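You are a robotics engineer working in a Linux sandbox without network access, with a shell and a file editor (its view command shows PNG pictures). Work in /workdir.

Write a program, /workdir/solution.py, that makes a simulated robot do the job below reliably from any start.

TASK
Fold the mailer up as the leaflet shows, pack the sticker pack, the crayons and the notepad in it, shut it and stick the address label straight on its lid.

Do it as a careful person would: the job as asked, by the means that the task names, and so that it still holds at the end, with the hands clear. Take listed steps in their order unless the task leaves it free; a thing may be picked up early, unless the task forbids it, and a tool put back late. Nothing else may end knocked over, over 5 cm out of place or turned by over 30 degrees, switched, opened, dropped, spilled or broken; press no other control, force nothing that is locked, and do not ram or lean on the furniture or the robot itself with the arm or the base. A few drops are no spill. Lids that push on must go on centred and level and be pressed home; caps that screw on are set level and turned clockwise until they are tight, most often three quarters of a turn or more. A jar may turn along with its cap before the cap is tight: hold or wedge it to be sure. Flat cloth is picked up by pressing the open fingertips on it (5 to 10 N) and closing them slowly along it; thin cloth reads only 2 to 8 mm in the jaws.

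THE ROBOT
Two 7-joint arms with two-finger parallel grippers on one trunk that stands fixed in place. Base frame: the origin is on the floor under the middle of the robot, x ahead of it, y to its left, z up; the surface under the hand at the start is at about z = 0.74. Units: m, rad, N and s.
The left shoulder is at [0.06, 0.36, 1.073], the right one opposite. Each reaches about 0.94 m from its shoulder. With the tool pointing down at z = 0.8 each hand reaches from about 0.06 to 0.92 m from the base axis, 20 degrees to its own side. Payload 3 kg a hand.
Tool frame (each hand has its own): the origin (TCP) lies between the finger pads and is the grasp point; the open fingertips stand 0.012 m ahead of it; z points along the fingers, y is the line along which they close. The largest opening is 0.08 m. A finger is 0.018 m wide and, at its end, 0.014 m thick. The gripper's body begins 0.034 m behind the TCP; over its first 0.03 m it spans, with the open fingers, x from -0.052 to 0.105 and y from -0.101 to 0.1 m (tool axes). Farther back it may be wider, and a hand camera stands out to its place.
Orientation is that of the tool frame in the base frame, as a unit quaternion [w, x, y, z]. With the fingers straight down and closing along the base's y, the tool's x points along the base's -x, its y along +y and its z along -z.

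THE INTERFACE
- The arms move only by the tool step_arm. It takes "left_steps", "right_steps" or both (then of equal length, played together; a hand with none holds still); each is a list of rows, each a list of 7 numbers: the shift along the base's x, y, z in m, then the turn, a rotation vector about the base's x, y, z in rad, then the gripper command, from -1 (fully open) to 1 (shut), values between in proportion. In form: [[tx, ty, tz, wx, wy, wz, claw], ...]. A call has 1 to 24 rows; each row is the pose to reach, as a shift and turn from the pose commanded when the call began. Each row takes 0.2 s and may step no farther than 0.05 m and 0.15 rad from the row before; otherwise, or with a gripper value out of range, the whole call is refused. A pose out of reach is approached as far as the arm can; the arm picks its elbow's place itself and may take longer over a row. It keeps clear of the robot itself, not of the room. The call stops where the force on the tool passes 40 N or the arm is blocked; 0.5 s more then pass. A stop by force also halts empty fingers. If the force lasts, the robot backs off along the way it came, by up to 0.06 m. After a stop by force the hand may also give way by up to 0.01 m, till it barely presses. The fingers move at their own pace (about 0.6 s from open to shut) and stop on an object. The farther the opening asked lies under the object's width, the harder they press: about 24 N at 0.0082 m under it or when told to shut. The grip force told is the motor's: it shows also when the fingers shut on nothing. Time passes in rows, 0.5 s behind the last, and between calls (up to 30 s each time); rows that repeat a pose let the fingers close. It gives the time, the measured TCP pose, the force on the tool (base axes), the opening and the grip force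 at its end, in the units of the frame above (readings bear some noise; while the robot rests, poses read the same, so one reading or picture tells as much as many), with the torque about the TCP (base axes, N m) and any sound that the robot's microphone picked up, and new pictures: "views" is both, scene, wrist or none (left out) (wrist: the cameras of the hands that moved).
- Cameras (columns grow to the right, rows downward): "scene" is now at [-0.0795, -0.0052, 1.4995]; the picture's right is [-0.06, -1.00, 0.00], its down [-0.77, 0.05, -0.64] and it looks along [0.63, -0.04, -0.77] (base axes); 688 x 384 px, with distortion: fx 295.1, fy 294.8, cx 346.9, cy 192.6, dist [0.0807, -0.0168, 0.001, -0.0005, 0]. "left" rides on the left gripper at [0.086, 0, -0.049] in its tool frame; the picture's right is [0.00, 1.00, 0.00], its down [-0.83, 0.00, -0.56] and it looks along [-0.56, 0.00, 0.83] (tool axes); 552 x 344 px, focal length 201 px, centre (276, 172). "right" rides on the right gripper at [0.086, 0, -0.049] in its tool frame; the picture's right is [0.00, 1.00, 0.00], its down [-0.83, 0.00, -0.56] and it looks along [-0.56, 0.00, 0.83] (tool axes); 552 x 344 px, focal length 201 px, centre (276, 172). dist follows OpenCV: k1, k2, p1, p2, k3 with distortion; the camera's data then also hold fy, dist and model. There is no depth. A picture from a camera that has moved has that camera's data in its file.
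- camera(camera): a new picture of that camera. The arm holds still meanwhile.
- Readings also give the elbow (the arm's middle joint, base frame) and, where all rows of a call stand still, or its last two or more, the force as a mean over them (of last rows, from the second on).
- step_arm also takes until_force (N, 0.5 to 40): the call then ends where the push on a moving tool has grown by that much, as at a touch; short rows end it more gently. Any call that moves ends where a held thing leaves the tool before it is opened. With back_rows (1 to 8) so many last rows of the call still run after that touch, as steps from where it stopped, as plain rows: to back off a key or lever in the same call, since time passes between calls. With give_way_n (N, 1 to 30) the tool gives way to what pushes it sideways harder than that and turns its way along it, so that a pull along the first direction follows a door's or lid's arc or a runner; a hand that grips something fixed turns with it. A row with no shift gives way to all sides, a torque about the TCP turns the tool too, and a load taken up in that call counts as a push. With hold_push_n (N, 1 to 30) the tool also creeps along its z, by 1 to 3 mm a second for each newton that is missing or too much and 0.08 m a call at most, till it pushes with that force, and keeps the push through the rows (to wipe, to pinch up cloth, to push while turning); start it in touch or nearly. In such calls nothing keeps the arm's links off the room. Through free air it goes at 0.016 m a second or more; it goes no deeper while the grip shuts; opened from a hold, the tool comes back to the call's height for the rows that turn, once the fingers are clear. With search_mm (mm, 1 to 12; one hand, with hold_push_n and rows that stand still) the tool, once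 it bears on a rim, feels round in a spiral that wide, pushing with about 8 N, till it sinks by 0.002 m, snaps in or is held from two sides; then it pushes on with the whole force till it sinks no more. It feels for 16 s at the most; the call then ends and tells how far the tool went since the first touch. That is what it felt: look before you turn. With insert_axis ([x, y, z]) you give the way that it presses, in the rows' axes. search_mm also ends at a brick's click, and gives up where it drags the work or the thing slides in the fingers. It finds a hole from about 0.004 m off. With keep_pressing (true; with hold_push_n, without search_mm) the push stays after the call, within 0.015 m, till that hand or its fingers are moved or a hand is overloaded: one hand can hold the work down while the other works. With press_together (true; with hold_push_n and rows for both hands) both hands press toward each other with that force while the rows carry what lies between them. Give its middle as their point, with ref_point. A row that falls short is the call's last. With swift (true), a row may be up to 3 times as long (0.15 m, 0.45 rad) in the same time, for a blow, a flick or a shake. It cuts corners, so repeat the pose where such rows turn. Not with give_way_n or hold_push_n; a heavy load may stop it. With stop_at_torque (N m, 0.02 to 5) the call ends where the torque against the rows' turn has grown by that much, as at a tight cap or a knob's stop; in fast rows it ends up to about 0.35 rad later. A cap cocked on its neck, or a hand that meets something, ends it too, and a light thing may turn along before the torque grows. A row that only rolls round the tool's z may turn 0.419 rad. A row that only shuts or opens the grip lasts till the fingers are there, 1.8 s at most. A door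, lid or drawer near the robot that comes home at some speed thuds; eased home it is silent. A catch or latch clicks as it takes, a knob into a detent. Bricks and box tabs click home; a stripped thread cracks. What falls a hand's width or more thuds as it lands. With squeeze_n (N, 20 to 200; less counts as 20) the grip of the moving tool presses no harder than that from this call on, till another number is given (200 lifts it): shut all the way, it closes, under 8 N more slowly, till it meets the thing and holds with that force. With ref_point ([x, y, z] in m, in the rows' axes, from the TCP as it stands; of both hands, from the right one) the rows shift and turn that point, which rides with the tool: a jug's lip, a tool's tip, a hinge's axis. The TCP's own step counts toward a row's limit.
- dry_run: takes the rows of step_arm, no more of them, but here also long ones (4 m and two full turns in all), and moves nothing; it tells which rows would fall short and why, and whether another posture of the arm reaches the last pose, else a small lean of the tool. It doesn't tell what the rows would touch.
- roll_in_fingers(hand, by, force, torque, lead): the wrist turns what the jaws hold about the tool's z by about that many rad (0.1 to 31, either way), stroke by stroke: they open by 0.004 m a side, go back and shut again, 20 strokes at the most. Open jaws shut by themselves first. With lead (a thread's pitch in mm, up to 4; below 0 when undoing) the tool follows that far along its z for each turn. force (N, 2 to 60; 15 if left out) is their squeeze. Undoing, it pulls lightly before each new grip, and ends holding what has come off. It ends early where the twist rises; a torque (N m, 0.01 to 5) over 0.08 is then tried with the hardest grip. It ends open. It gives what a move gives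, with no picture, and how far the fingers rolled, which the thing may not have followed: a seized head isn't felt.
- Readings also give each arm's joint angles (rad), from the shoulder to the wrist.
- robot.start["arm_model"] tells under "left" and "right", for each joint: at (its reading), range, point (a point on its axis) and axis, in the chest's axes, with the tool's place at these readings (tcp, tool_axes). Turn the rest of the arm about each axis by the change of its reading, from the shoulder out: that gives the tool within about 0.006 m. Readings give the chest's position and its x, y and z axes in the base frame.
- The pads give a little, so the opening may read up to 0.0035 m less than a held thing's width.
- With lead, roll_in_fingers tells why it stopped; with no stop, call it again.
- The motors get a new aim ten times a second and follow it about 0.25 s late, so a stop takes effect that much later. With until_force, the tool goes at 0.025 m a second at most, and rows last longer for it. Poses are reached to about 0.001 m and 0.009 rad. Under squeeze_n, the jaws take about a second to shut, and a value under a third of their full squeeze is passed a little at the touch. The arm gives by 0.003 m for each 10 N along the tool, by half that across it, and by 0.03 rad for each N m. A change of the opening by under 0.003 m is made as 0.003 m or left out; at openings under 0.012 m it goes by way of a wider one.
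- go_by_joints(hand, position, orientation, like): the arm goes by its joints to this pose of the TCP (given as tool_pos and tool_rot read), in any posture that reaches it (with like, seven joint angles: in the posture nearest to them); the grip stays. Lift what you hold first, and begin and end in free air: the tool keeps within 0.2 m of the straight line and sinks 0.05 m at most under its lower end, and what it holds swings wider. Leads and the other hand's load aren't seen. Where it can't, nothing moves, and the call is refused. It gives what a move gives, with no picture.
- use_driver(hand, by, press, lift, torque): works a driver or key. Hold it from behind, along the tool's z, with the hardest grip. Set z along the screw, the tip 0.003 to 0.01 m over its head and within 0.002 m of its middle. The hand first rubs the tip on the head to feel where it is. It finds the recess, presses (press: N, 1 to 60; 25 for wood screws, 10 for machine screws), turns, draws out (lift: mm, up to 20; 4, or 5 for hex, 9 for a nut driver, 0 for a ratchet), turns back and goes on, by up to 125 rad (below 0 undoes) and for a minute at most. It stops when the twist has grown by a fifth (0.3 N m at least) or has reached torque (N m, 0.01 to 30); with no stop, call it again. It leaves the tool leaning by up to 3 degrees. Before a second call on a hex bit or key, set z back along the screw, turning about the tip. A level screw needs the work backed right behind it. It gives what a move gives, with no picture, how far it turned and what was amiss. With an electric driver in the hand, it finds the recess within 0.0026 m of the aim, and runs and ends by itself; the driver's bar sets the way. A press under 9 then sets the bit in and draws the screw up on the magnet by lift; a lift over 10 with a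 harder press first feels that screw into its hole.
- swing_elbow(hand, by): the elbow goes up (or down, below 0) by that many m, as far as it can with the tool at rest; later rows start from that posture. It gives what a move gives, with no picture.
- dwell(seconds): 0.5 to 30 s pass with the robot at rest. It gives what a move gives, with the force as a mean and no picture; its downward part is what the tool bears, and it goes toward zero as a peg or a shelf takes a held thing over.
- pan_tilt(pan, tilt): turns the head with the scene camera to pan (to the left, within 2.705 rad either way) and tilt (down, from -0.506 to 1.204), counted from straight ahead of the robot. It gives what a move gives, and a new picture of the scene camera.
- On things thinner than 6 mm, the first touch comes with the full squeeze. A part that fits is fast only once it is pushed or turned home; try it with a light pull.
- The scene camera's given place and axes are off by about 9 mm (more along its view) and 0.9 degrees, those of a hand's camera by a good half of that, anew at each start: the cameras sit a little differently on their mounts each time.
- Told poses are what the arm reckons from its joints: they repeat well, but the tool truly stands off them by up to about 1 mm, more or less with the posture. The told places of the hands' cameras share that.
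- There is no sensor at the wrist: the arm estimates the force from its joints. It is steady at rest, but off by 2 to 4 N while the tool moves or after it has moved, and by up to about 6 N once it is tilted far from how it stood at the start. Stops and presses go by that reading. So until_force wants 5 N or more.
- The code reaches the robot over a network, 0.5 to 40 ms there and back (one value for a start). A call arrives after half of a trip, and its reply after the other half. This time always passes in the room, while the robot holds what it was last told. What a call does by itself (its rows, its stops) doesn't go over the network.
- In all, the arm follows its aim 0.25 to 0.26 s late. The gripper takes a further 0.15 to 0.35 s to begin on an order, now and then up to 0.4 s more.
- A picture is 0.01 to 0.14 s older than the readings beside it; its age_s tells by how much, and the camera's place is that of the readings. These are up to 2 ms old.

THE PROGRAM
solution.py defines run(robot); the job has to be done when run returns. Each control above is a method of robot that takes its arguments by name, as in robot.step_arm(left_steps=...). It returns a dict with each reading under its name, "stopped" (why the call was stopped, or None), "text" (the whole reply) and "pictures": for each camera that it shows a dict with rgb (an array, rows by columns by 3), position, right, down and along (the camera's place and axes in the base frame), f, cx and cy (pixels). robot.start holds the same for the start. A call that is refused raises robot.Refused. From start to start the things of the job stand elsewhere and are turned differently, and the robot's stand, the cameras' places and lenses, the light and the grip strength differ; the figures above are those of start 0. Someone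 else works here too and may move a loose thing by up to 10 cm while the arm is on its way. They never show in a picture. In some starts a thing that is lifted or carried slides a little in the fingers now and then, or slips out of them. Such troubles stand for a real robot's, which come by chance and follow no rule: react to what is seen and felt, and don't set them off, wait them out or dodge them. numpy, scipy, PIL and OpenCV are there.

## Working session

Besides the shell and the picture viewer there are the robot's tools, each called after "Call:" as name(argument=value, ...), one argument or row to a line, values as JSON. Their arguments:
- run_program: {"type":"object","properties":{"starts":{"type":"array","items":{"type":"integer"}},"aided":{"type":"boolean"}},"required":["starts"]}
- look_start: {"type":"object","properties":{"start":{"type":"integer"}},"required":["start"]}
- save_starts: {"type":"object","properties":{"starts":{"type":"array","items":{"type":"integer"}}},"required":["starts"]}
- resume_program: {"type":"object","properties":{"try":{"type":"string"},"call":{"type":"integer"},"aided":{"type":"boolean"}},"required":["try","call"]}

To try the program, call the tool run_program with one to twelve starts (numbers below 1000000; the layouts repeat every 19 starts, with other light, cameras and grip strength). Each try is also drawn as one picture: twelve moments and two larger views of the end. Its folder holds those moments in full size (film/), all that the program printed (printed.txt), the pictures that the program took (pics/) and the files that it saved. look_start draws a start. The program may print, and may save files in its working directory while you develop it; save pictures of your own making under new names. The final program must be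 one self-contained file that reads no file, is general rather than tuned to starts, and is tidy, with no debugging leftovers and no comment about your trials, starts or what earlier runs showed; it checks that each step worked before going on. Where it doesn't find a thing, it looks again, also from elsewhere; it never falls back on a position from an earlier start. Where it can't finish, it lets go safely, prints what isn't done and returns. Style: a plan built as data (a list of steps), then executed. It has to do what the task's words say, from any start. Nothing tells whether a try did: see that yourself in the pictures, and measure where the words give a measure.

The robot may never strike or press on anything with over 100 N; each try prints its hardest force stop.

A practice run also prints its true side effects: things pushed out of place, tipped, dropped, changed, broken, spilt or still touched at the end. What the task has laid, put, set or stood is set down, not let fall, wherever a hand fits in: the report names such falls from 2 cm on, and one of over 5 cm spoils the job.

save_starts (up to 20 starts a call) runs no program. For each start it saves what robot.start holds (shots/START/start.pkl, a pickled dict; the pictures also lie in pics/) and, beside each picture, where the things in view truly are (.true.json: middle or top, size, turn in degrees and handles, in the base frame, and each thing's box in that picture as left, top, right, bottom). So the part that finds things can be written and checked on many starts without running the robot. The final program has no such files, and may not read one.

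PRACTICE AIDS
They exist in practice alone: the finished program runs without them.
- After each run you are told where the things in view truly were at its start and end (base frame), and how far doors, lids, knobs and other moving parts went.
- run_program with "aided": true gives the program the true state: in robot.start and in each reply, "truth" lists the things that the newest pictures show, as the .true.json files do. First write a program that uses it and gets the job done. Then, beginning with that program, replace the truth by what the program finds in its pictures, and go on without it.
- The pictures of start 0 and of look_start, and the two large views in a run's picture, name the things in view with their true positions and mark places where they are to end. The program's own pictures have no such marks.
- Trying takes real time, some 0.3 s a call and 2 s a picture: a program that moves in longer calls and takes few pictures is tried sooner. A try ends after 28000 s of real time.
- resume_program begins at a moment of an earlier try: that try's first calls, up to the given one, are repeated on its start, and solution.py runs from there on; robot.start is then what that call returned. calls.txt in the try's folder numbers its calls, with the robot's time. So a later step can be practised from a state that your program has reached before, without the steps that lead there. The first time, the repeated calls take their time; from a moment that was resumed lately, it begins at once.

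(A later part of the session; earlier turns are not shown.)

```bash
cd /workdir; python3 - <<'E'
import json, numpy as np
from collections import defaultdict
D=defaultdict(list)
for s in range(19):
    T={}
    for c in ['scene','left','right']:
        for t in json.load(open(f'shots/{s}/pics/000_{c}.true.json'))['things']: T[t['name']]=t
    m=T['mailer']; c=np.array(m['centre']); a=np.radians(m['yaw'])
    R=np.array([[np.cos(a),-np.sin(a),0],[np.sin(a),np.cos(a),0],[0,0,1]])
    for n,t in T.items():
        if n.startswith('mailer '):
            for k in ['centre','pivot','top']:
                if k in t: D[n,k].append(R.T@(np.array(t[k])-c))
            if 'handles' in t: D[n,'h'].append(R.T@(np.array(t['handles'][0])-c))
            if 'axis' in t: D[n,'axis'].append(R.T@(np.array(t['axis'])))
            if 'shut_open' in t: D[n,'so'].append(np.array(t['shut_open'])/1000)
for k in sorted(D): print(k,len(D[k]),np.round(np.mean(D[k],0)*1000,1),np.round(np.std(D[k],0)*1000,1))
E
```

```text
('mailer back wall', 'axis') 16 [1000.4    1.1    0. ] [2.4 5.5 0. ]
('mailer back wall', 'centre') 16 [-0.2 88.1  0. ] [0.6 0.5 0. ]
('mailer back wall', 'pivot') 16 [-0.2 59.   0. ] [0.5 0.3 0. ]
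('mailer back wall', 'so') 16 [90.  0.] [0. 0.]
('mailer front wall', 'axis') 7 [-1001.     -1.1     0. ] [3.  7.1 0. ]
('mailer front wall', 'centre') 7 [  0.  -87.7   0. ] [0.8 0.5 0. ]
('mailer front wall', 'pivot') 7 [ -0. -59.   0.] [0.4 0.5 0. ]
('mailer front wall', 'so') 7 [90.  0.] [0. 0.]
('mailer inside', 'top') 19 [-0.1  4.   2. ] [0.3 0.4 0. ]
('mailer leaflet', 'centre') 2 [-139.3  382.2  132. ] [61.3 36.3  0. ]
('mailer left back ear', 'axis') 3 [   4.  1000.5    0. ] [6. 1. 0.]
('mailer left back ear', 'centre') 3 [-120.6   87.6    0. ] [0.4 0.5 0. ]
('mailer left back ear', 'h') 3 [-141.7   83.7    0. ] [0.3 0.8 0. ]
('mailer left back ear', 'pivot') 3 [-94.6  89.3   0. ] [0.2 0.6 0. ]
('mailer left back ear', 'so') 3 [90.  0.] [0. 0.]
('mailer left front ear', 'axis') 4 [  -2.6 1002.9    0. ] [4.6 0.7 0. ]
('mailer left front ear', 'centre') 4 [-120.6  -87.     0. ] [0.4 0.5 0. ]
('mailer left front ear', 'h') 4 [-141.7  -83.     0. ] [0.4 0.8 0. ]
('mailer left front ear', 'pivot') 4 [-94.5 -88.9   0. ] [0.4 0.8 0. ]
('mailer left front ear', 'so') 4 [90.  0.] [0. 0.]
('mailer left inner wall', 'axis') 10 [  -1.8 1000.2    0. ] [4.5 2.2 0. ]
('mailer left inner wall', 'centre') 10 [-191.9   -0.3    0. ] [0.4 0.9 0. ]
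('mailer left inner wall', 'h') 10 [-2.125e+02 -2.000e-01  0.000e+00] [0.2 0.8 0. ]
('mailer left inner wall', 'pivot') 10 [-163.2   -0.2    0. ] [0.3 0.8 0. ]
('mailer left inner wall', 'so') 10 [90.  0.] [0. 0.]
('mailer left lid wing', 'axis') 4 [  -1.2 1001.1    0. ] [5.8 1.2 0. ]
('mailer left lid wing', 'centre') 4 [-108.7  175.6    0. ] [1.6 0.9 0. ]
('mailer left lid wing', 'h') 4 [-128.1  188.1    0. ] [1.2 0.6 0. ]
('mailer left lid wing', 'pivot') 4 [-87.4 172.5   0. ] [1.4 0.6 0. ]
('mailer left lid wing', 'so') 4 [90.  0.] [0. 0.]
('mailer left outer wall', 'axis') 5 [  -2.3 1002.1    0. ] [4.1 1.6 0. ]
('mailer left outer wall', 'centre') 5 [-1.276e+02 -1.000e-01  0.000e+00] [0.4 0.5 0. ]
('mailer left outer wall', 'pivot') 5 [-98.5   0.    0. ] [0.4 0.4 0. ]
('mailer left outer wall', 'so') 5 [90.  0.] [0. 0.]
('mailer left wall top', 'axis') 10 [  -1.8 1000.2    0. ] [4.5 2.2 0. ]
('mailer left wall top', 'centre') 10 [-159.9   -0.2    0. ] [0.3 0.7 0. ]
('mailer left wall top', 'pivot') 10 [-156.6   -0.2    0. ] [0.3 0.7 0. ]
('mailer left wall top', 'so') 10 [90.  0.] [0. 0.]
('mailer lid', 'axis') 9 [ 1.0005e+03 -7.0000e-01  0.0000e+00] [1.6 5.5 0. ]
('mailer lid', 'centre') 9 [  0.2 174.4   0. ] [0.8 0.5 0. ]
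('mailer lid', 'pivot') 9 [  0.  117.1   0. ] [0.7 0.4 0. ]
('mailer lid', 'so') 9 [90.  0.] [0. 0.]
('mailer right back ear', 'axis') 17 [    1.4 -1000.2     0. ] [5.7 2.6 0. ]
('mailer right back ear', 'centre') 17 [120.9  87.    0. ] [0.6 0.7 0. ]
('mailer right back ear', 'h') 17 [141.7  82.9   0. ] [0.6 0.8 0. ]
('mailer right back ear', 'pivot') 17 [94.8 88.8  0. ] [0.7 0.7 0. ]
('mailer right back ear', 'so') 17 [90.  0.] [0. 0.]
('mailer right front ear', 'axis') 11 [    2.7 -1000.4     0. ] [4.8 2.9 0. ]
('mailer right front ear', 'centre') 11 [121.2 -86.6   0. ] [0.6 0.7 0. ]
('mailer right front ear', 'h') 11 [142.  -82.5   0. ] [0.7 0.8 0. ]
('mailer right front ear', 'pivot') 11 [ 95.  -88.5   0. ] [0.6 0.7 0. ]
('mailer right front ear', 'so') 11 [90.  0.] [0. 0.]
('mailer right inner wall', 'axis') 13 [    1.5 -1000.4     0. ] [6.  2.7 0. ]
('mailer right inner wall', 'centre') 13 [191.4   0.3   0. ] [0.4 1.1 0. ]
('mailer right inner wall', 'h') 13 [212.2   0.3   0. ] [0.5 1.1 0. ]
('mailer right inner wall', 'pivot') 13 [163.    0.2   0. ] [0.5 0.9 0. ]
('mailer right inner wall', 'so') 13 [90.  0.] [0. 0.]
('mailer right lid wing', 'axis') 14 [ 5.000e-01 -9.997e+02  0.000e+00] [5.7 2.4 0. ]
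('mailer right lid wing', 'centre') 14 [108.1 175.8   0. ] [1.  0.7 0. ]
('mailer right lid wing', 'h') 14 [127.7 188.1   0. ] [1.  0.6 0. ]
('mailer right lid wing', 'pivot') 14 [ 86.9 172.8   0. ] [1.  0.6 0. ]
('mailer right lid wing', 'so') 14 [90.  0.] [0. 0.]
('mailer right outer wall', 'axis') 18 [ 7.0000e-01 -1.0003e+03  0.0000e+00] [5.4 2.5 0. ]
('mailer right outer wall', 'centre') 18 [127.5   0.    0. ] [0.4 0.6 0. ]
('mailer right outer wall', 'pivot') 18 [98.1  0.1  0. ] [0.4 0.5 0. ]
('mailer right outer wall', 'so') 18 [90.  0.] [0. 0.]
('mailer right wall top', 'axis') 18 [ 7.0000e-01 -1.0003e+03  0.0000e+00] [5.4 2.5 0. ]
('mailer right wall top', 'centre') 18 [1.597e+02 1.000e-01 0.000e+00] [0.3 0.8 0. ]
('mailer right wall top', 'pivot') 18 [1.562e+02 1.000e-01 0.000e+00] [0.4 0.9 0. ]
('mailer right wall top', 'so') 18 [90.  0.] [0. 0.]
('mailer tuck flap', 'axis') 4 [1001.     1.5    0. ] [1.4 4.9 0. ]
('mailer tuck flap', 'centre') 4 [  0.8 257.4   0. ] [1.1 0.4 0. ]
('mailer tuck flap', 'h') 4 [  0.7 274.9   0. ] [1.1 0.5 0. ]
('mailer tuck flap', 'pivot') 4 [  0.3 231.7   0. ] [1.3 0.5 0. ]
('mailer tuck flap', 'so') 4 [90.  0.] [0. 0.]
```

```bash
cd /workdir; grep -h leaflet -r shots/*/pics/*.true.json | python3 -c "
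import sys,json
for l in sys.stdin:
    for t in json.loads(l)['things']:
        if 'leaflet' in t['name']: print(t)
"
cat > solution.py <<'E'
import numpy as np
from scipy.spatial.transform import Rotation as Rot

def q2R(q): return Rot.from_quat([q[1],q[2],q[3],q[0]]).as_matrix()
def frame(z, y):
    z=np.array(z,float); z/=np.linalg.norm(z); y=np.array(y,float); y-=z*(y@z); y/=np.linalg.norm(y)
    return np.column_stack([np.cross(y,z),y,z])
class Bot:
    def __init__(s, robot):
        s.r=robot; s.last=robot.start
        s.p={h:np.array(robot.start[h+'_tool_pos']) for h in('left','right')}
        s.R={h:q2R(robot.start[h+'_tool_rot']) for h in('left','right')}
        s.g={'left':-1,'right':-1}
    def go(s,h,p,R,g=None,**k):
        p=np.array(p,float)
        if g is not None: s.g[h]=g
        d=p-s.p[h]; w=Rot.from_matrix(R@s.R[h].T).as_rotvec()
        n=int(max(1,np.ceil(np.linalg.norm(d)/.04),np.ceil(np.linalg.norm(w)/.12)))
        rows=[list(d*i/n)+list(w*i/n)+[s.g[h]] for i in range(1,n+1)]
        s.last=s.r.step_arm(**{h+'_steps':rows},**k)
        s.p[h]=p; s.R[h]=R
        print(s.last['text'][:600])
def run(robot):
    b=Bot(robot)
    D=frame([0,0,-1],[0,1,0])
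    b.go('left',[0.45,0.4,1.05],D)
    b.go('right',[0.55,-0.12,1.0],D,views='both')
    b.go('right',[0.72,-0.13,1.0],frame([0.3,0,-1],[0,1,0]),views='wrist')
    b.go('right',[0.76,-0.05,1.0],frame([0.3,0,-1],[0,1,0]),views='wrist')
    b.go('right',[0.76,-0.2,1.0],frame([0.3,0,-1],[0,1,0]),views='wrist')
    b.go('right',[0.76,-0.2,0.92],frame([0.3,0,-1],[0,1,0]),views='wrist')
    b.go('right',[0.76,-0.05,0.92],frame([0.3,0,-1],[0,1,0]),views='wrist')
    b.go('right',[0.5,-0.11,0.95],frame([-0.56,0,-0.83],[0,1,0]),views='wrist')
    b.go('right',[0.45,-0.25,0.82],frame([-0.3,0,-0.83],[0,1,0]),views='both')
    b.go('right',[0.45,-0.44,0.9],D,views='both')
E
```

```text
{'name': 'mailer leaflet', 'centre': [0.817, -0.068, 0.873], 'size': [0.42, 0.193, 0.265], 'yaw': -76.0, 'tilt': 0, 'foot_top_z': [0.74, 1.005], 'box': [0, 138, 296, 344]}
{'name': 'mailer leaflet', 'centre': [0.817, -0.068, 0.873], 'size': [0.42, 0.193, 0.265], 'yaw': -76.0, 'tilt': 0, 'foot_top_z': [0.74, 1.005], 'box': [289, 168, 552, 344]}
{'name': 'mailer leaflet', 'centre': [0.817, -0.068, 0.873], 'size': [0.42, 0.193, 0.265], 'yaw': -76.0, 'tilt': 0, 'foot_top_z': [0.74, 1.005], 'box': [256, 19, 392, 147]}
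{'name': 'mailer leaflet', 'centre': [0.925, -0.081, 0.873], 'size': [0.42, 0.193, 0.265], 'yaw': -105.0, 'tilt': 0, 'foot_top_z': [0.74, 1.005], 'box': [0, 238, 211, 344]}
{'name': 'mailer leaflet', 'centre': [0.925, -0.081, 0.873], 'size': [0.42, 0.193, 0.265], 'yaw': -105.0, 'tilt': 0, 'foot_top_z': [0.74, 1.005], 'box': [165, 149, 429, 344]}
{'name': 'mailer leaflet', 'centre': [0.925, -0.081, 0.873], 'size': [0.42, 0.193, 0.265], 'yaw': -105.0, 'tilt': 0, 'foot_top_z': [0.74, 1.005], 'box': [331, 83, 428, 166]}
```

Call:
run_program(
  starts=[0],
  aided=true,
)

```text
start 0: the program ran to its end; ended at 17 s after 10 calls; force stops 0; side effects: none; picture: runs/002_start0/film.png
truly, at the start (base frame, m): mailer middle [0.471, -0.109, 0.741], turned -103.0 degrees; sticker pack middle [0.639, 0.254, 0.752], turned -17.0 degrees; mailer inside top [0.475, -0.11, 0.743], turned -103.0 degrees; crayons middle [0.662, 0.329, 0.753], turned -15.0 degrees; notepad middle [0.616, 0.176, 0.752], turned -18.0 degrees; address label middle [0.531, -0.439, 0.815], turned -89.0 degrees; order tray middle [0.64, 0.255, 0.745], turned -17.0 degrees; mailer left inner wall middle [0.516, 0.078, 0.741], turned to 0.0 degrees (shut 90.0, open 0.0); mailer right wall top middle [0.434, -0.264, 0.741], turned to 0.0 degrees (shut 90.0, open 0.0); mailer right outer wall middle [0.441, -0.233, 0.741], turned to -0.0 degrees (shut 90.0, open 0.0); mailer right back ear middle [0.527, -0.247, 0.741], turned to 0.0 degrees (shut 90.0, open 0.0); mailer right inner wall middle [0.426, -0.295, 0.741], turned to 0.0 degrees (shut 90.0, open 0.0); mailer left wall top middle [0.508, 0.047, 0.741], turned to 0.0 degrees (shut 90.0, open 0.0); mailer right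 front ear middle [0.358, -0.206, 0.741], turned to -0.0 degrees (shut 90.0, open 0.0); mailer right lid wing middle [0.616, -0.255, 0.741], turned to 0.0 degrees (shut 90.0, open 0.0); label feeder middle [0.572, -0.438, 0.777], turned -89.0 degrees
truly, at the end (base frame, m): mailer middle [0.471, -0.109, 0.741], turned -103.0 degrees; sticker pack middle [0.639, 0.254, 0.752], turned -17.0 degrees; mailer inside top [0.475, -0.11, 0.743], turned -103.0 degrees; crayons middle [0.662, 0.329, 0.753], turned -15.0 degrees; notepad middle [0.616, 0.176, 0.752], turned -18.0 degrees; address label middle [0.531, -0.439, 0.815], turned -89.0 degrees; label feeder middle [0.572, -0.438, 0.777], turned -89.0 degrees; mailer right inner wall middle [0.426, -0.295, 0.741], turned to 0.0 degrees (shut 90.0, open 0.0); mailer right wall top middle [0.434, -0.264, 0.741], turned to 0.0 degrees (shut 90.0, open 0.0); mailer right outer wall middle [0.441, -0.233, 0.741], turned to -0.0 degrees (shut 90.0, open 0.0); mailer right back ear middle [0.527, -0.247, 0.741], turned to 0.0 degrees (shut 90.0, open 0.0); mailer right lid wing middle [0.616, -0.255, 0.741], turned to 0.0 degrees (shut 90.0, open 0.0); mailer right front ear middle [0.358, -0.206, 0.741], turned to -0.0 degrees (shut 90.0, open 0.0); mailer back wall middle [0.557, -0.129, 0.741], turned to -0.0 degrees (shut 90.0, open 0.0); mailer lid middle [0.64, -0.149, 0.741], turned to -0.0 degrees (shut 90.0, open 0.0); order tray middle [0.64, 0.255, 0.745], turned -17.0 degrees
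truly, parts that move: mailer left inner wall turns from 90 (shut) to 0 (open) degrees: 0 at the start, 0 to 0 on the way, 0 at the end; mailer right wall top turns from 90 (shut) to 0 (open) degrees: 0 at the start, 0 to 0 on the way, 0 at the end; mailer right outer wall turns from 90 (shut) to 0 (open) degrees: -0 at the start, -0 to -0 on the way, -0 at the end; mailer right back ear turns from 90 (shut) to 0 (open) degrees: 0 at the start, 0 to 0 on the way, 0 at the end; mailer right inner wall turns from 90 (shut) to 0 (open) degrees: 0 at the start, 0 to 0 on the way, 0 at the end; mailer left wall top turns from 90 (shut) to 0 (open) degrees: 0 at the start, 0 to 0 on the way, 0 at the end; mailer right front ear turns from 90 (shut) to 0 (open) degrees: -0 at the start, -0 to -0 on the way, -0 at the end; mailer right lid wing turns from 90 (shut) to 0 (open) degrees: 0 at the start, 0 to 0 on the way, 0 at the end
 0.2
right_joint angles: [0.129, 0.569, 0.11, 1.751, -0.236, 0.552, 0.401]
right_elbow: [0.296,
time: 10.7
left_tool_pos: [0.45, 0.3997, 1.0497]
left_tool_rot: [-0.001, 0.001, 1.0, 0.0]
left_wrist_force: [-1.5, 0.2, -1.3]
left_torque: [0.0, -0.15, 0.05]
left_opening: 0.08
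left_grip_force: 0.0
left_joint angles: [-0.01, -0.454, -0.087, 2.588, -0.045, 1.009, -0.066]
left_elbow: [-0.005, 0.3669, 1.3931]
right_tool_pos: [0.7602, -0.0514, 0.9206]
right_tool_rot: [0.145, 0.001, 0.989, -0.001]
right_wrist_force: [2.4, -1.9, 1.1]
right_torque: [0.22, 0.33, -0.03]
right_opening: 0.08
right_grip_force: 0.1
right_joint angles: [0.358, 0.714, 0.091, 1.491, -0.283, 0.691, 0.616]
right_elbow: [0.3091,
time: 13.6
left_tool_pos: [0.45, 0.3997, 1.0497]
left_tool_rot: [-0.001, 0.001, 1.0, 0.0]
left_wrist_force: [-2.2, -0.7, -0.4]
left_torque: [0.11, -0.15, -0.02]
left_opening: 0.08
left_grip_force: 0.1
left_joint angles: [-0.01, -0.454, -0.087, 2.588, -0.045, 1.009, -0.066]
left_elbow: [-0.005, 0.3669, 1.3931]
right_tool_pos: [0.4998, -0.1103, 0.9497]
right_tool_rot: [-0.294, 0.001, 0.956, -0.001]
right_wrist_force: [0.2, 0.0, -0.9]
right_torque: [-0.04, 0.06, -0.15]
right_opening: 0.08
right_grip_force: 0.0
right_joint angles: [0.173, 0.353, 0.278, 1.908, 0.157, 1.438, 0.398]
right_elbow: [0.2
time: 15.1
left_tool_pos: [0.4498, 0.3998, 1.0497]
left_tool_rot: [-0.001, 0.001, 1.0, 0.0]
left_wrist_force: [-2.6, 0.9, 0.1]
left_torque: [-0.05, -0.24, 0.0]
left_opening: 0.08
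left_grip_force: 0.0
left_joint angles: [-0.01, -0.454, -0.087, 2.588, -0.045, 1.009, -0.066]
left_elbow: [-0.005, 0.3669, 1.3931]
right_tool_pos: [0.4493, -0.2503, 0.8199]
right_tool_rot: [-0.175, 0.0, 0.985, 0.002]
right_wrist_force: [-0.1, 0.5, -1.5]
right_torque: [-0.06, 0.13, -0.16]
right_opening: 0.08
right_grip_force: 0.0
right_joint angles: [0.068, 0.248, 0.173, 2.471, 0.065, 0.768, 0.188]
right_elbow: [0.215,
time: 16.9
left_tool_pos: [0.4502, 0.3998, 1.0496]
left_tool_rot: [-0.001, 0.001, 1.0, 0.0]
left_wrist_force: [-0.4, 0.5, -0.1]
left_torque: [-0.07, -0.09, -0.01]
left_opening: 0.08
left_grip_force: 0.0
left_joint angles: [-0.01, -0.454, -0.087, 2.588, -0.045, 1.009, -0.066]
left_elbow: [-0.005, 0.3669, 1.3931]
right_tool_pos: [0.4503, -0.4401, 0.8996]
right_tool_rot: [-0.001, 0.001, 1.0, 0.001]
right_wrist_force: [0.7, -1.0, 0.8]
right_torque: [0.12, 0.06, -0.05]
right_opening: 0.08
right_grip_force: 0.1
right_joint angles: [-0.15, -0.117, -0.056, 2.726, -0.009, 0.532, -0.195]
right_elbow: [0
```

```bash
cd /workdir; ls -R runs | head -70; cat runs/002_start0/calls.txt; head -c 1500 runs/002_start0/printed.txt
```

```text
runs:
002_start0

runs/002_start0:
calls.txt
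film
film.png
pics
printed.txt
solution.py

runs/002_start0/film:
00_0s.png
01_0s.png
02_3s.png
03_3s.png
04_9s.png
05_9s.png
06_15s.png
07_15s.png
08_17s.png
09_17s.png
10_17s.png
11_17s.png

runs/002_start0/pics:
000_left.json
000_left.png
000_right.json
000_right.png
000_scene.json
000_scene.png
002_right.json
002_right.png
002_scene.json
002_scene.png
003_right.json
003_right.png
004_right.json
004_right.png
005_right.json
005_right.png
006_right.json
006_right.png
008_right.json
008_right.png
009_right.json
009_right.png
010_right.json
010_right.png
010_scene.json
010_scene.png
011_right.json
011_right.png
011_scene.json
011_scene.png
1 1.5 s step_arm
2 3.0 s step_arm
3 4.6 s step_arm
4 5.7 s step_arm
5 7.0 s step_arm
6 8.7 s step_arm
7 10.7 s step_arm
8 13.6 s step_arm
9 15.1 s step_arm
10 16.9 s step_arm
time: 1.5
left_tool_pos: [0.4496, 0.3998, 1.0495]
left_tool_rot: [0.001, 0.001, 1.0, -0.002]
left_wrist_force: [-0.3, 0.9, 1.3]
left_torque: [-0.04, -0.07, -0.03]
left_opening: 0.08
left_grip_force: 0.1
left_joint angles: [-0.01, -0.457, -0.089, 2.594, -0.044, 1.004, -0.07]
left_elbow: [-0.006, 0.3668, 1.3929]
right_tool_pos: [0.4734, -0.2584, 1.0578]
right_tool_rot: [0.0, 0.001, 1.0, 0.001]
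right_wrist_force: [0.3, 0.6, -0.2]
right_torque: [-0.03, 0.0, -0.08]
right_opening: 0.08
right_grip_force: 0.0
right_joint angles: [0.127, -0.356, 0.108, 2.482, 0.045, 1.012, 0.206]
right_elbow: [0.0259, 
time: 3.0
left_tool_pos: [0.4498, 0.3995, 1.0499]
left_tool_rot: [-0.001, 0.001, 1.0, 0.0]
left_wrist_force: [-0.6, 1.2, -0.1]
left_torque: [-0.16, 0.04, -0.05]
left_opening: 0.08
left_grip_force: 0.1
left_joint angles: [-0.01, -0.456, -0.087, 2.59, -0.045, 1.007, -0.065]
left_elbow: [-0.005, 0.3669, 1.3931]
right_tool_pos: [0.5502, -0.1199, 0.9997]
right_tool_rot: [-0.001, 0.001, 1.0, -0.001]
right_wrist_force: [0.3, 0.4, -1.2]
right_torque: [0.03, 0.13, 0.01]
right_opening: 0.08
right_grip_force: 0.0
right_joint angles: [0.209, 0.08, 0.248, 2.168, -0.026, 0.899, 0.476]
right_elbow: [0.1579, 
time: 4.6
left_tool_pos: [0.4498, 0.3996, 1.0498]
left_tool_rot: [-0.001, 0.001, 1.0, 0.0]
left_wrist_force: [-0.8, 1.8, 1.0]
left_torque: [-0.28, -0.13, 0.1]
left_opening: 0.08
left_grip_force: 0.0
left_joint angles: [-0.01, -0.456, -0.087, 2.59, -0.045, 1.007, -0.065]
left_elbow: [-0.005, 0.3669
```

View /workdir/runs/002_start0/film.png

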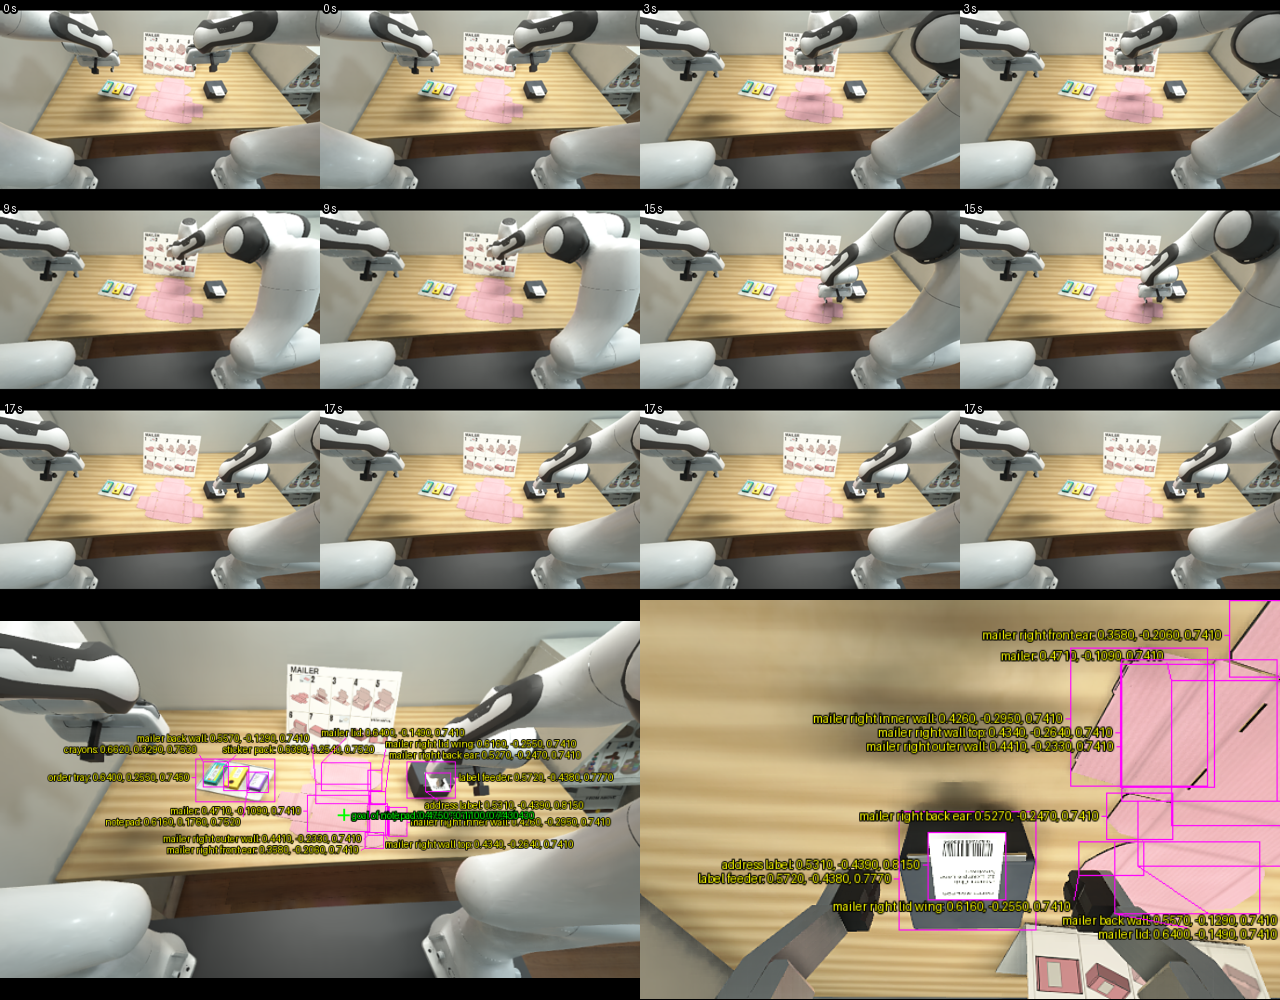

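```bash
cd /workdir; python3 - <<'E'
import cv2, numpy as np
ims=[cv2.imread(f'runs/002_start0/pics/{n}_right.png')[::-1,::-1] for n in ['004','005','006','008']]
M=np.vstack([np.hstack(ims[:2]),np.hstack(ims[2:])])
cv2.imwrite('tmp/a.png',cv2.resize(M,None,fx=1.7,fy=1.7,interpolation=cv2.INTER_CUBIC))
ims=[cv2.imread(f'runs/002_start0/pics/{n}_right.png')[::-1,::-1] for n in ['002','009','010','011']]
M=np.vstack([np.hstack(ims[:2]),np.hstack(ims[2:])])
cv2.imwrite('tmp/b.png',cv2.resize(M,None,fx=1.7,fy=1.7,interpolation=cv2.INTER_CUBIC))
E
```

```text
(no output)
```

View /workdir/tmp/a.png

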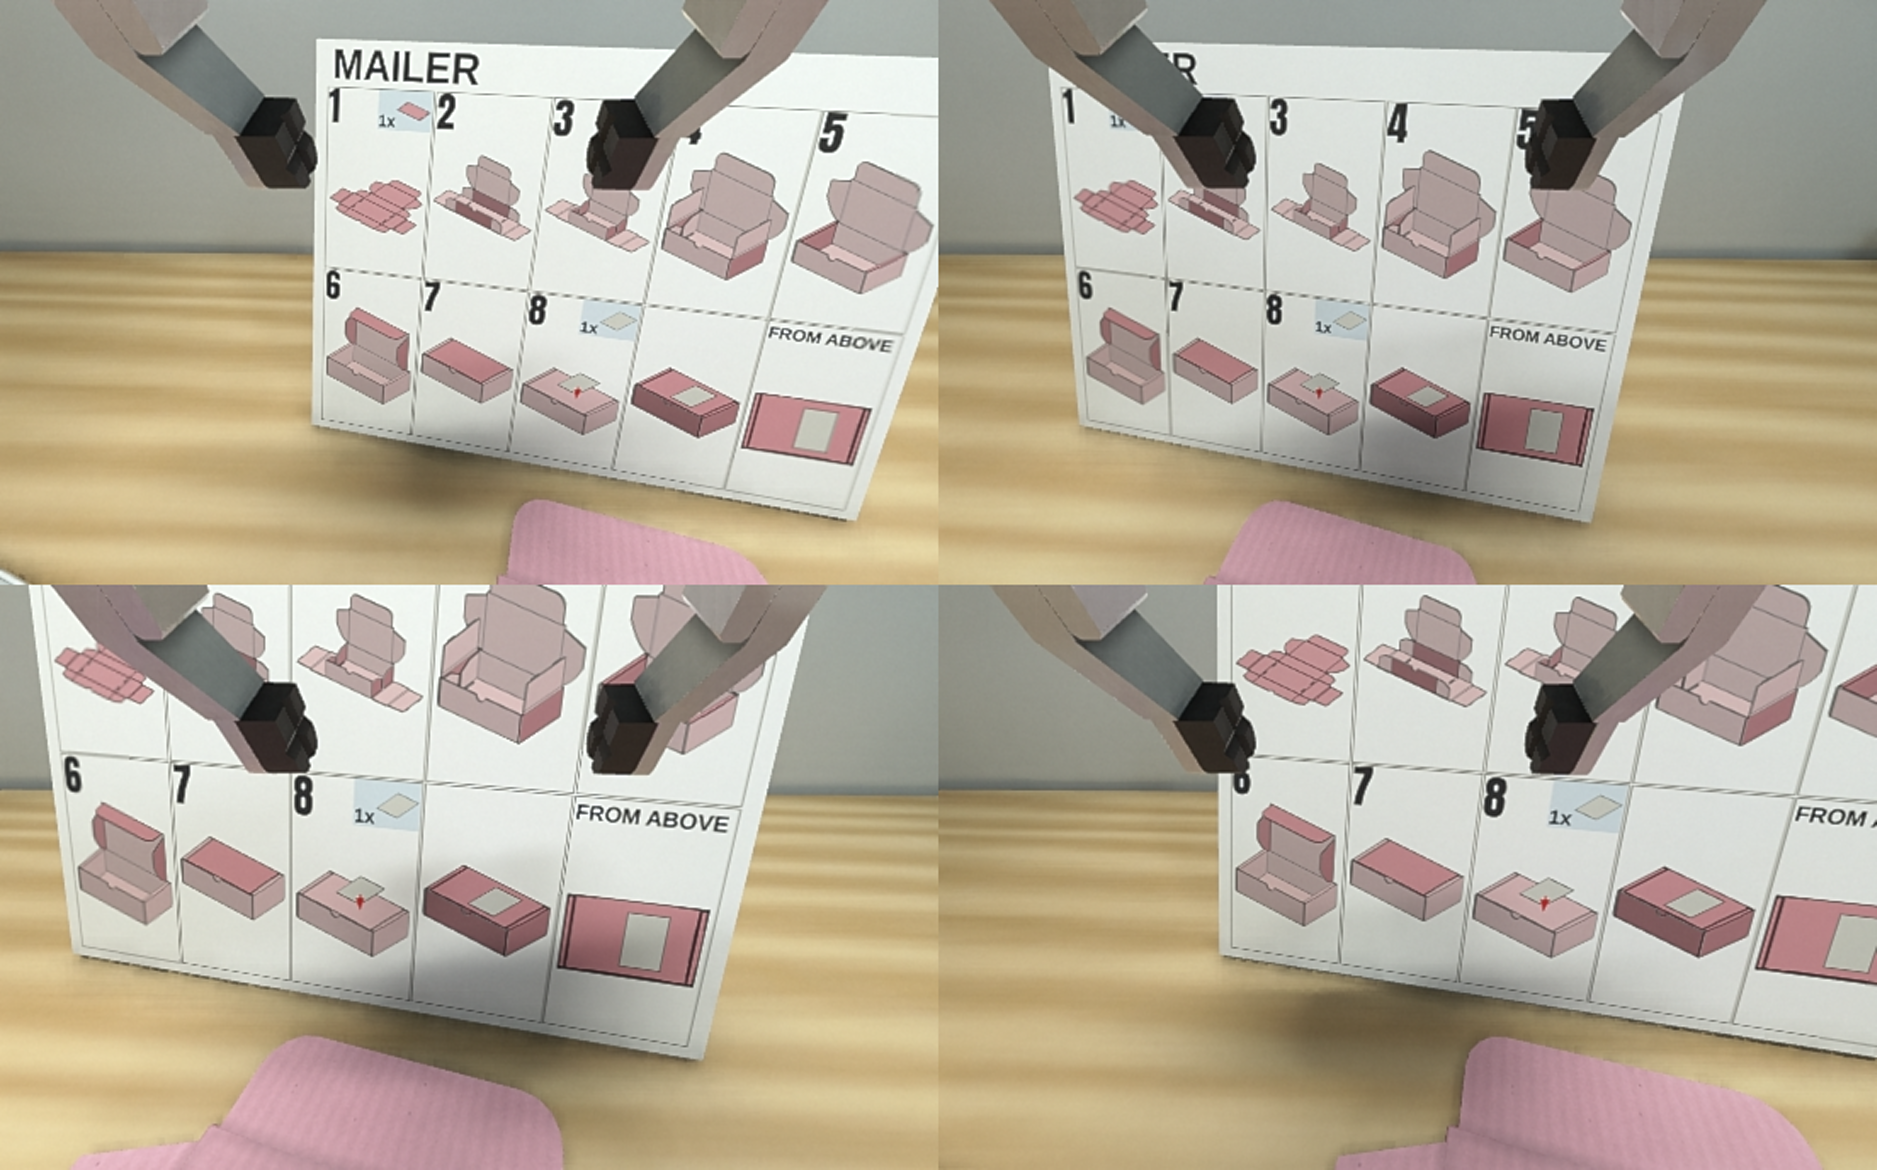

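View /workdir/tmp/b.png

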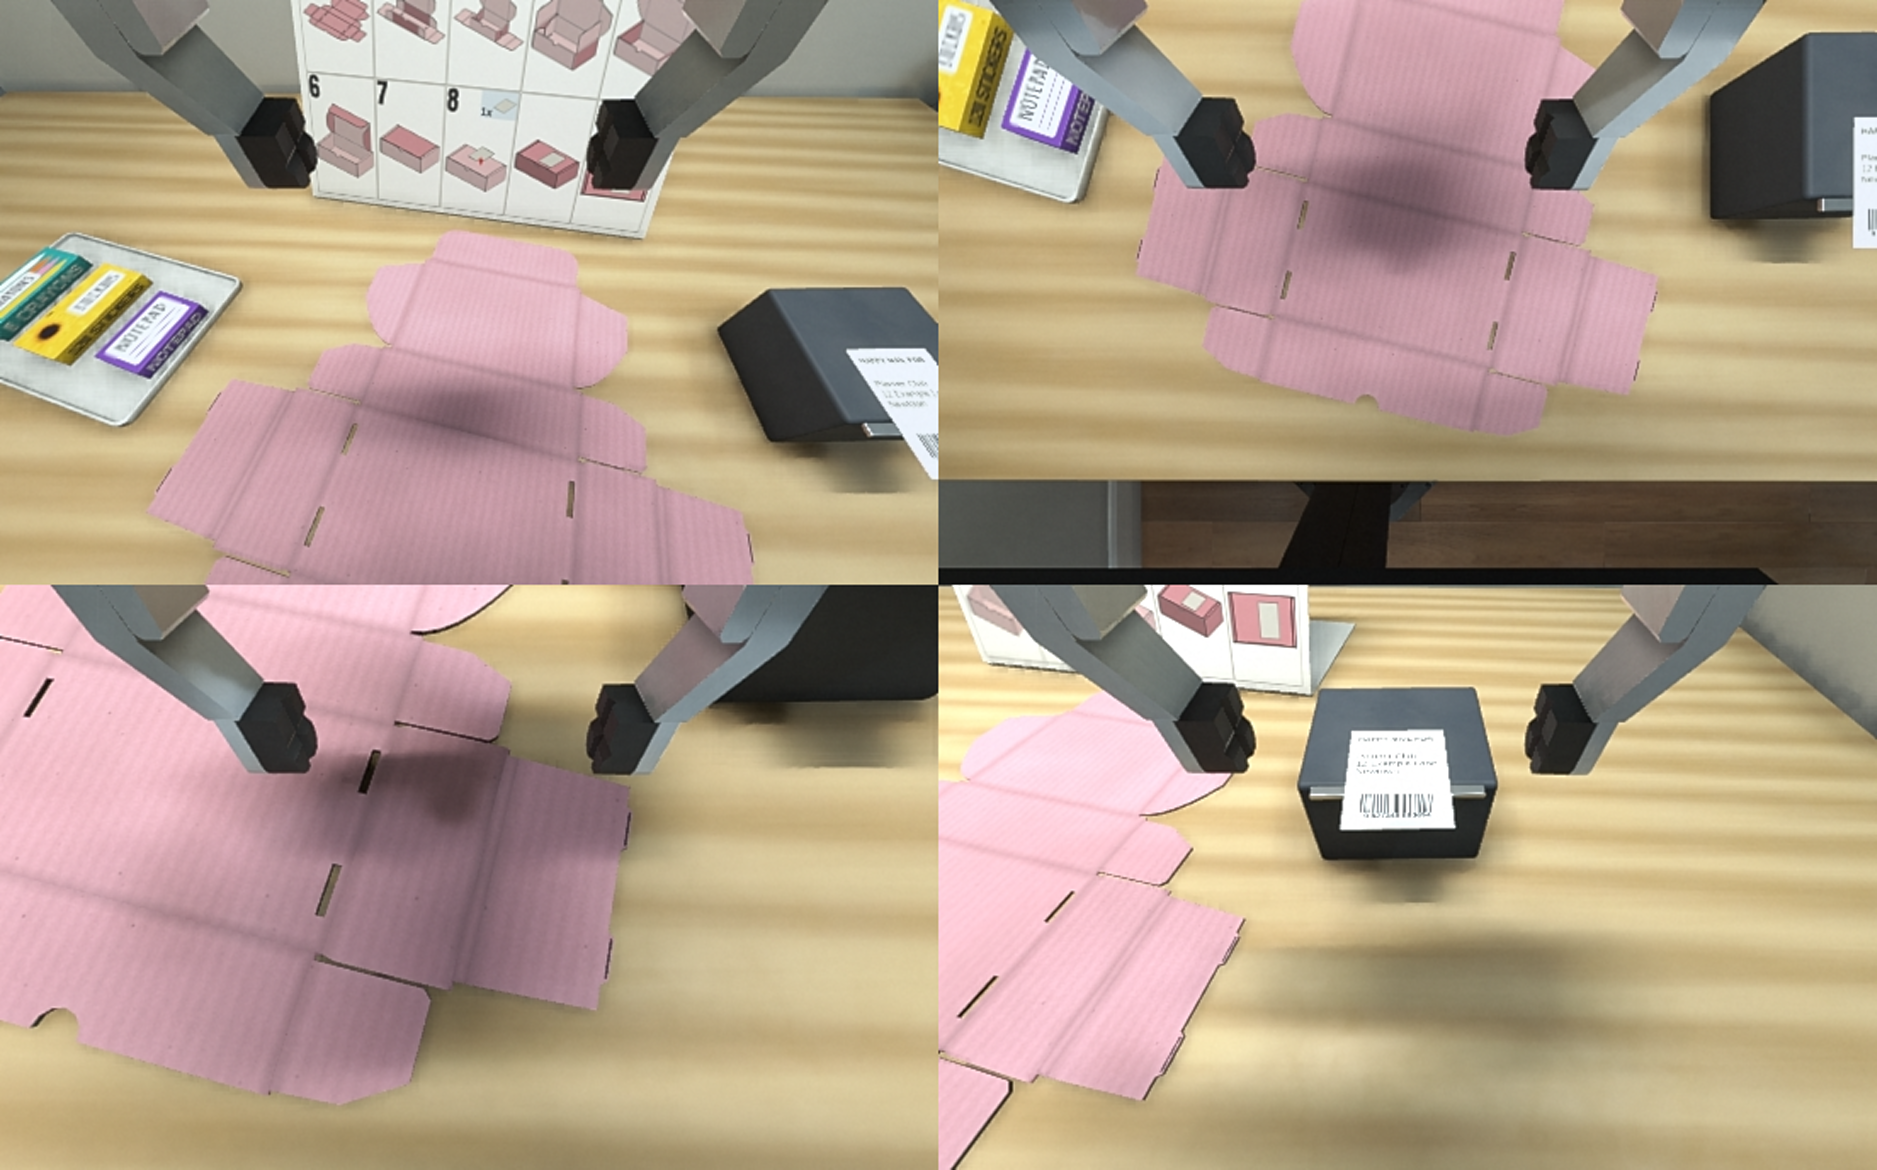

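```bash
cd /workdir; cat > viz.py <<'E'
import cv2, json, numpy as np
def loadpic(base):
    c=json.load(open(base+'.json')); c={k:(np.array(v) if isinstance(v,list) else v) for k,v in c.items()}
    c['rgb']=cv2.imread(base+'.png')[:,:,::-1].copy(); return c
def project(c,P):
    d=np.asarray(P,float)-c['position']; z=d@c['along']; x=d@c['right']/z; y=d@c['down']/z
    if 'dist' in c:
        k1,k2,p1,p2,k3=c['dist']; r=x*x+y*y; g=1+k1*r+k2*r*r+k3*r**3
        x,y=x*g+2*p1*x*y+p2*(r+2*x*x), y*g+p1*(r+2*y*y)+2*p2*x*y
    return np.stack([c['cx']+c['f']*x, c['cy']+c.get('fy',c['f'])*y],-1)
def rectify(c,o,yaw,xr,yr,res,z):
    xs=np.arange(xr[0],xr[1],res); ys=np.arange(yr[1],yr[0],-res)
    X,Y=np.meshgrid(xs,ys); ca,sa=np.cos(yaw),np.sin(yaw)
    P=np.stack([o[0]+ca*X-sa*Y,o[1]+sa*X+ca*Y,np.full_like(X,z)],-1)
    uv=project(c,P).astype(np.float32)
    return cv2.remap(c['rgb'],uv[...,0],uv[...,1],cv2.INTER_CUBIC)
E
python3 - <<'E'
from viz import *
c=loadpic('runs/002_start0/pics/009_right')
im=rectify(c,(0.471,-0.109),np.radians(-103),(-.24,.24),(-.14,.30),0.0005,0.742)
c=loadpic('runs/002_start0/pics/002_right')
im2=rectify(c,(0.471,-0.109),np.radians(-103),(-.24,.24),(-.14,.30),0.0005,0.742)
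for I in (im,im2):
  for k in range(-240,241,20):
    u=int((k+240)*2); cv2.line(I,(u,0),(u,8),(0,0,0)); cv2.putText(I,str(k),(u-12,20),0,0.35,(0,0,0))
  for k in range(-140,301,20):
    v=int((300-k)*2); cv2.line(I,(0,v),(8,v),(0,0,0)); cv2.putText(I,str(k),(10,v+4),0,0.35,(0,0,0))
cv2.imwrite('tmp/a.png',np.hstack([im,im2])[:,:,::-1])
E
pip list 2>/dev/null | head -40
```

```text
(no output)
```

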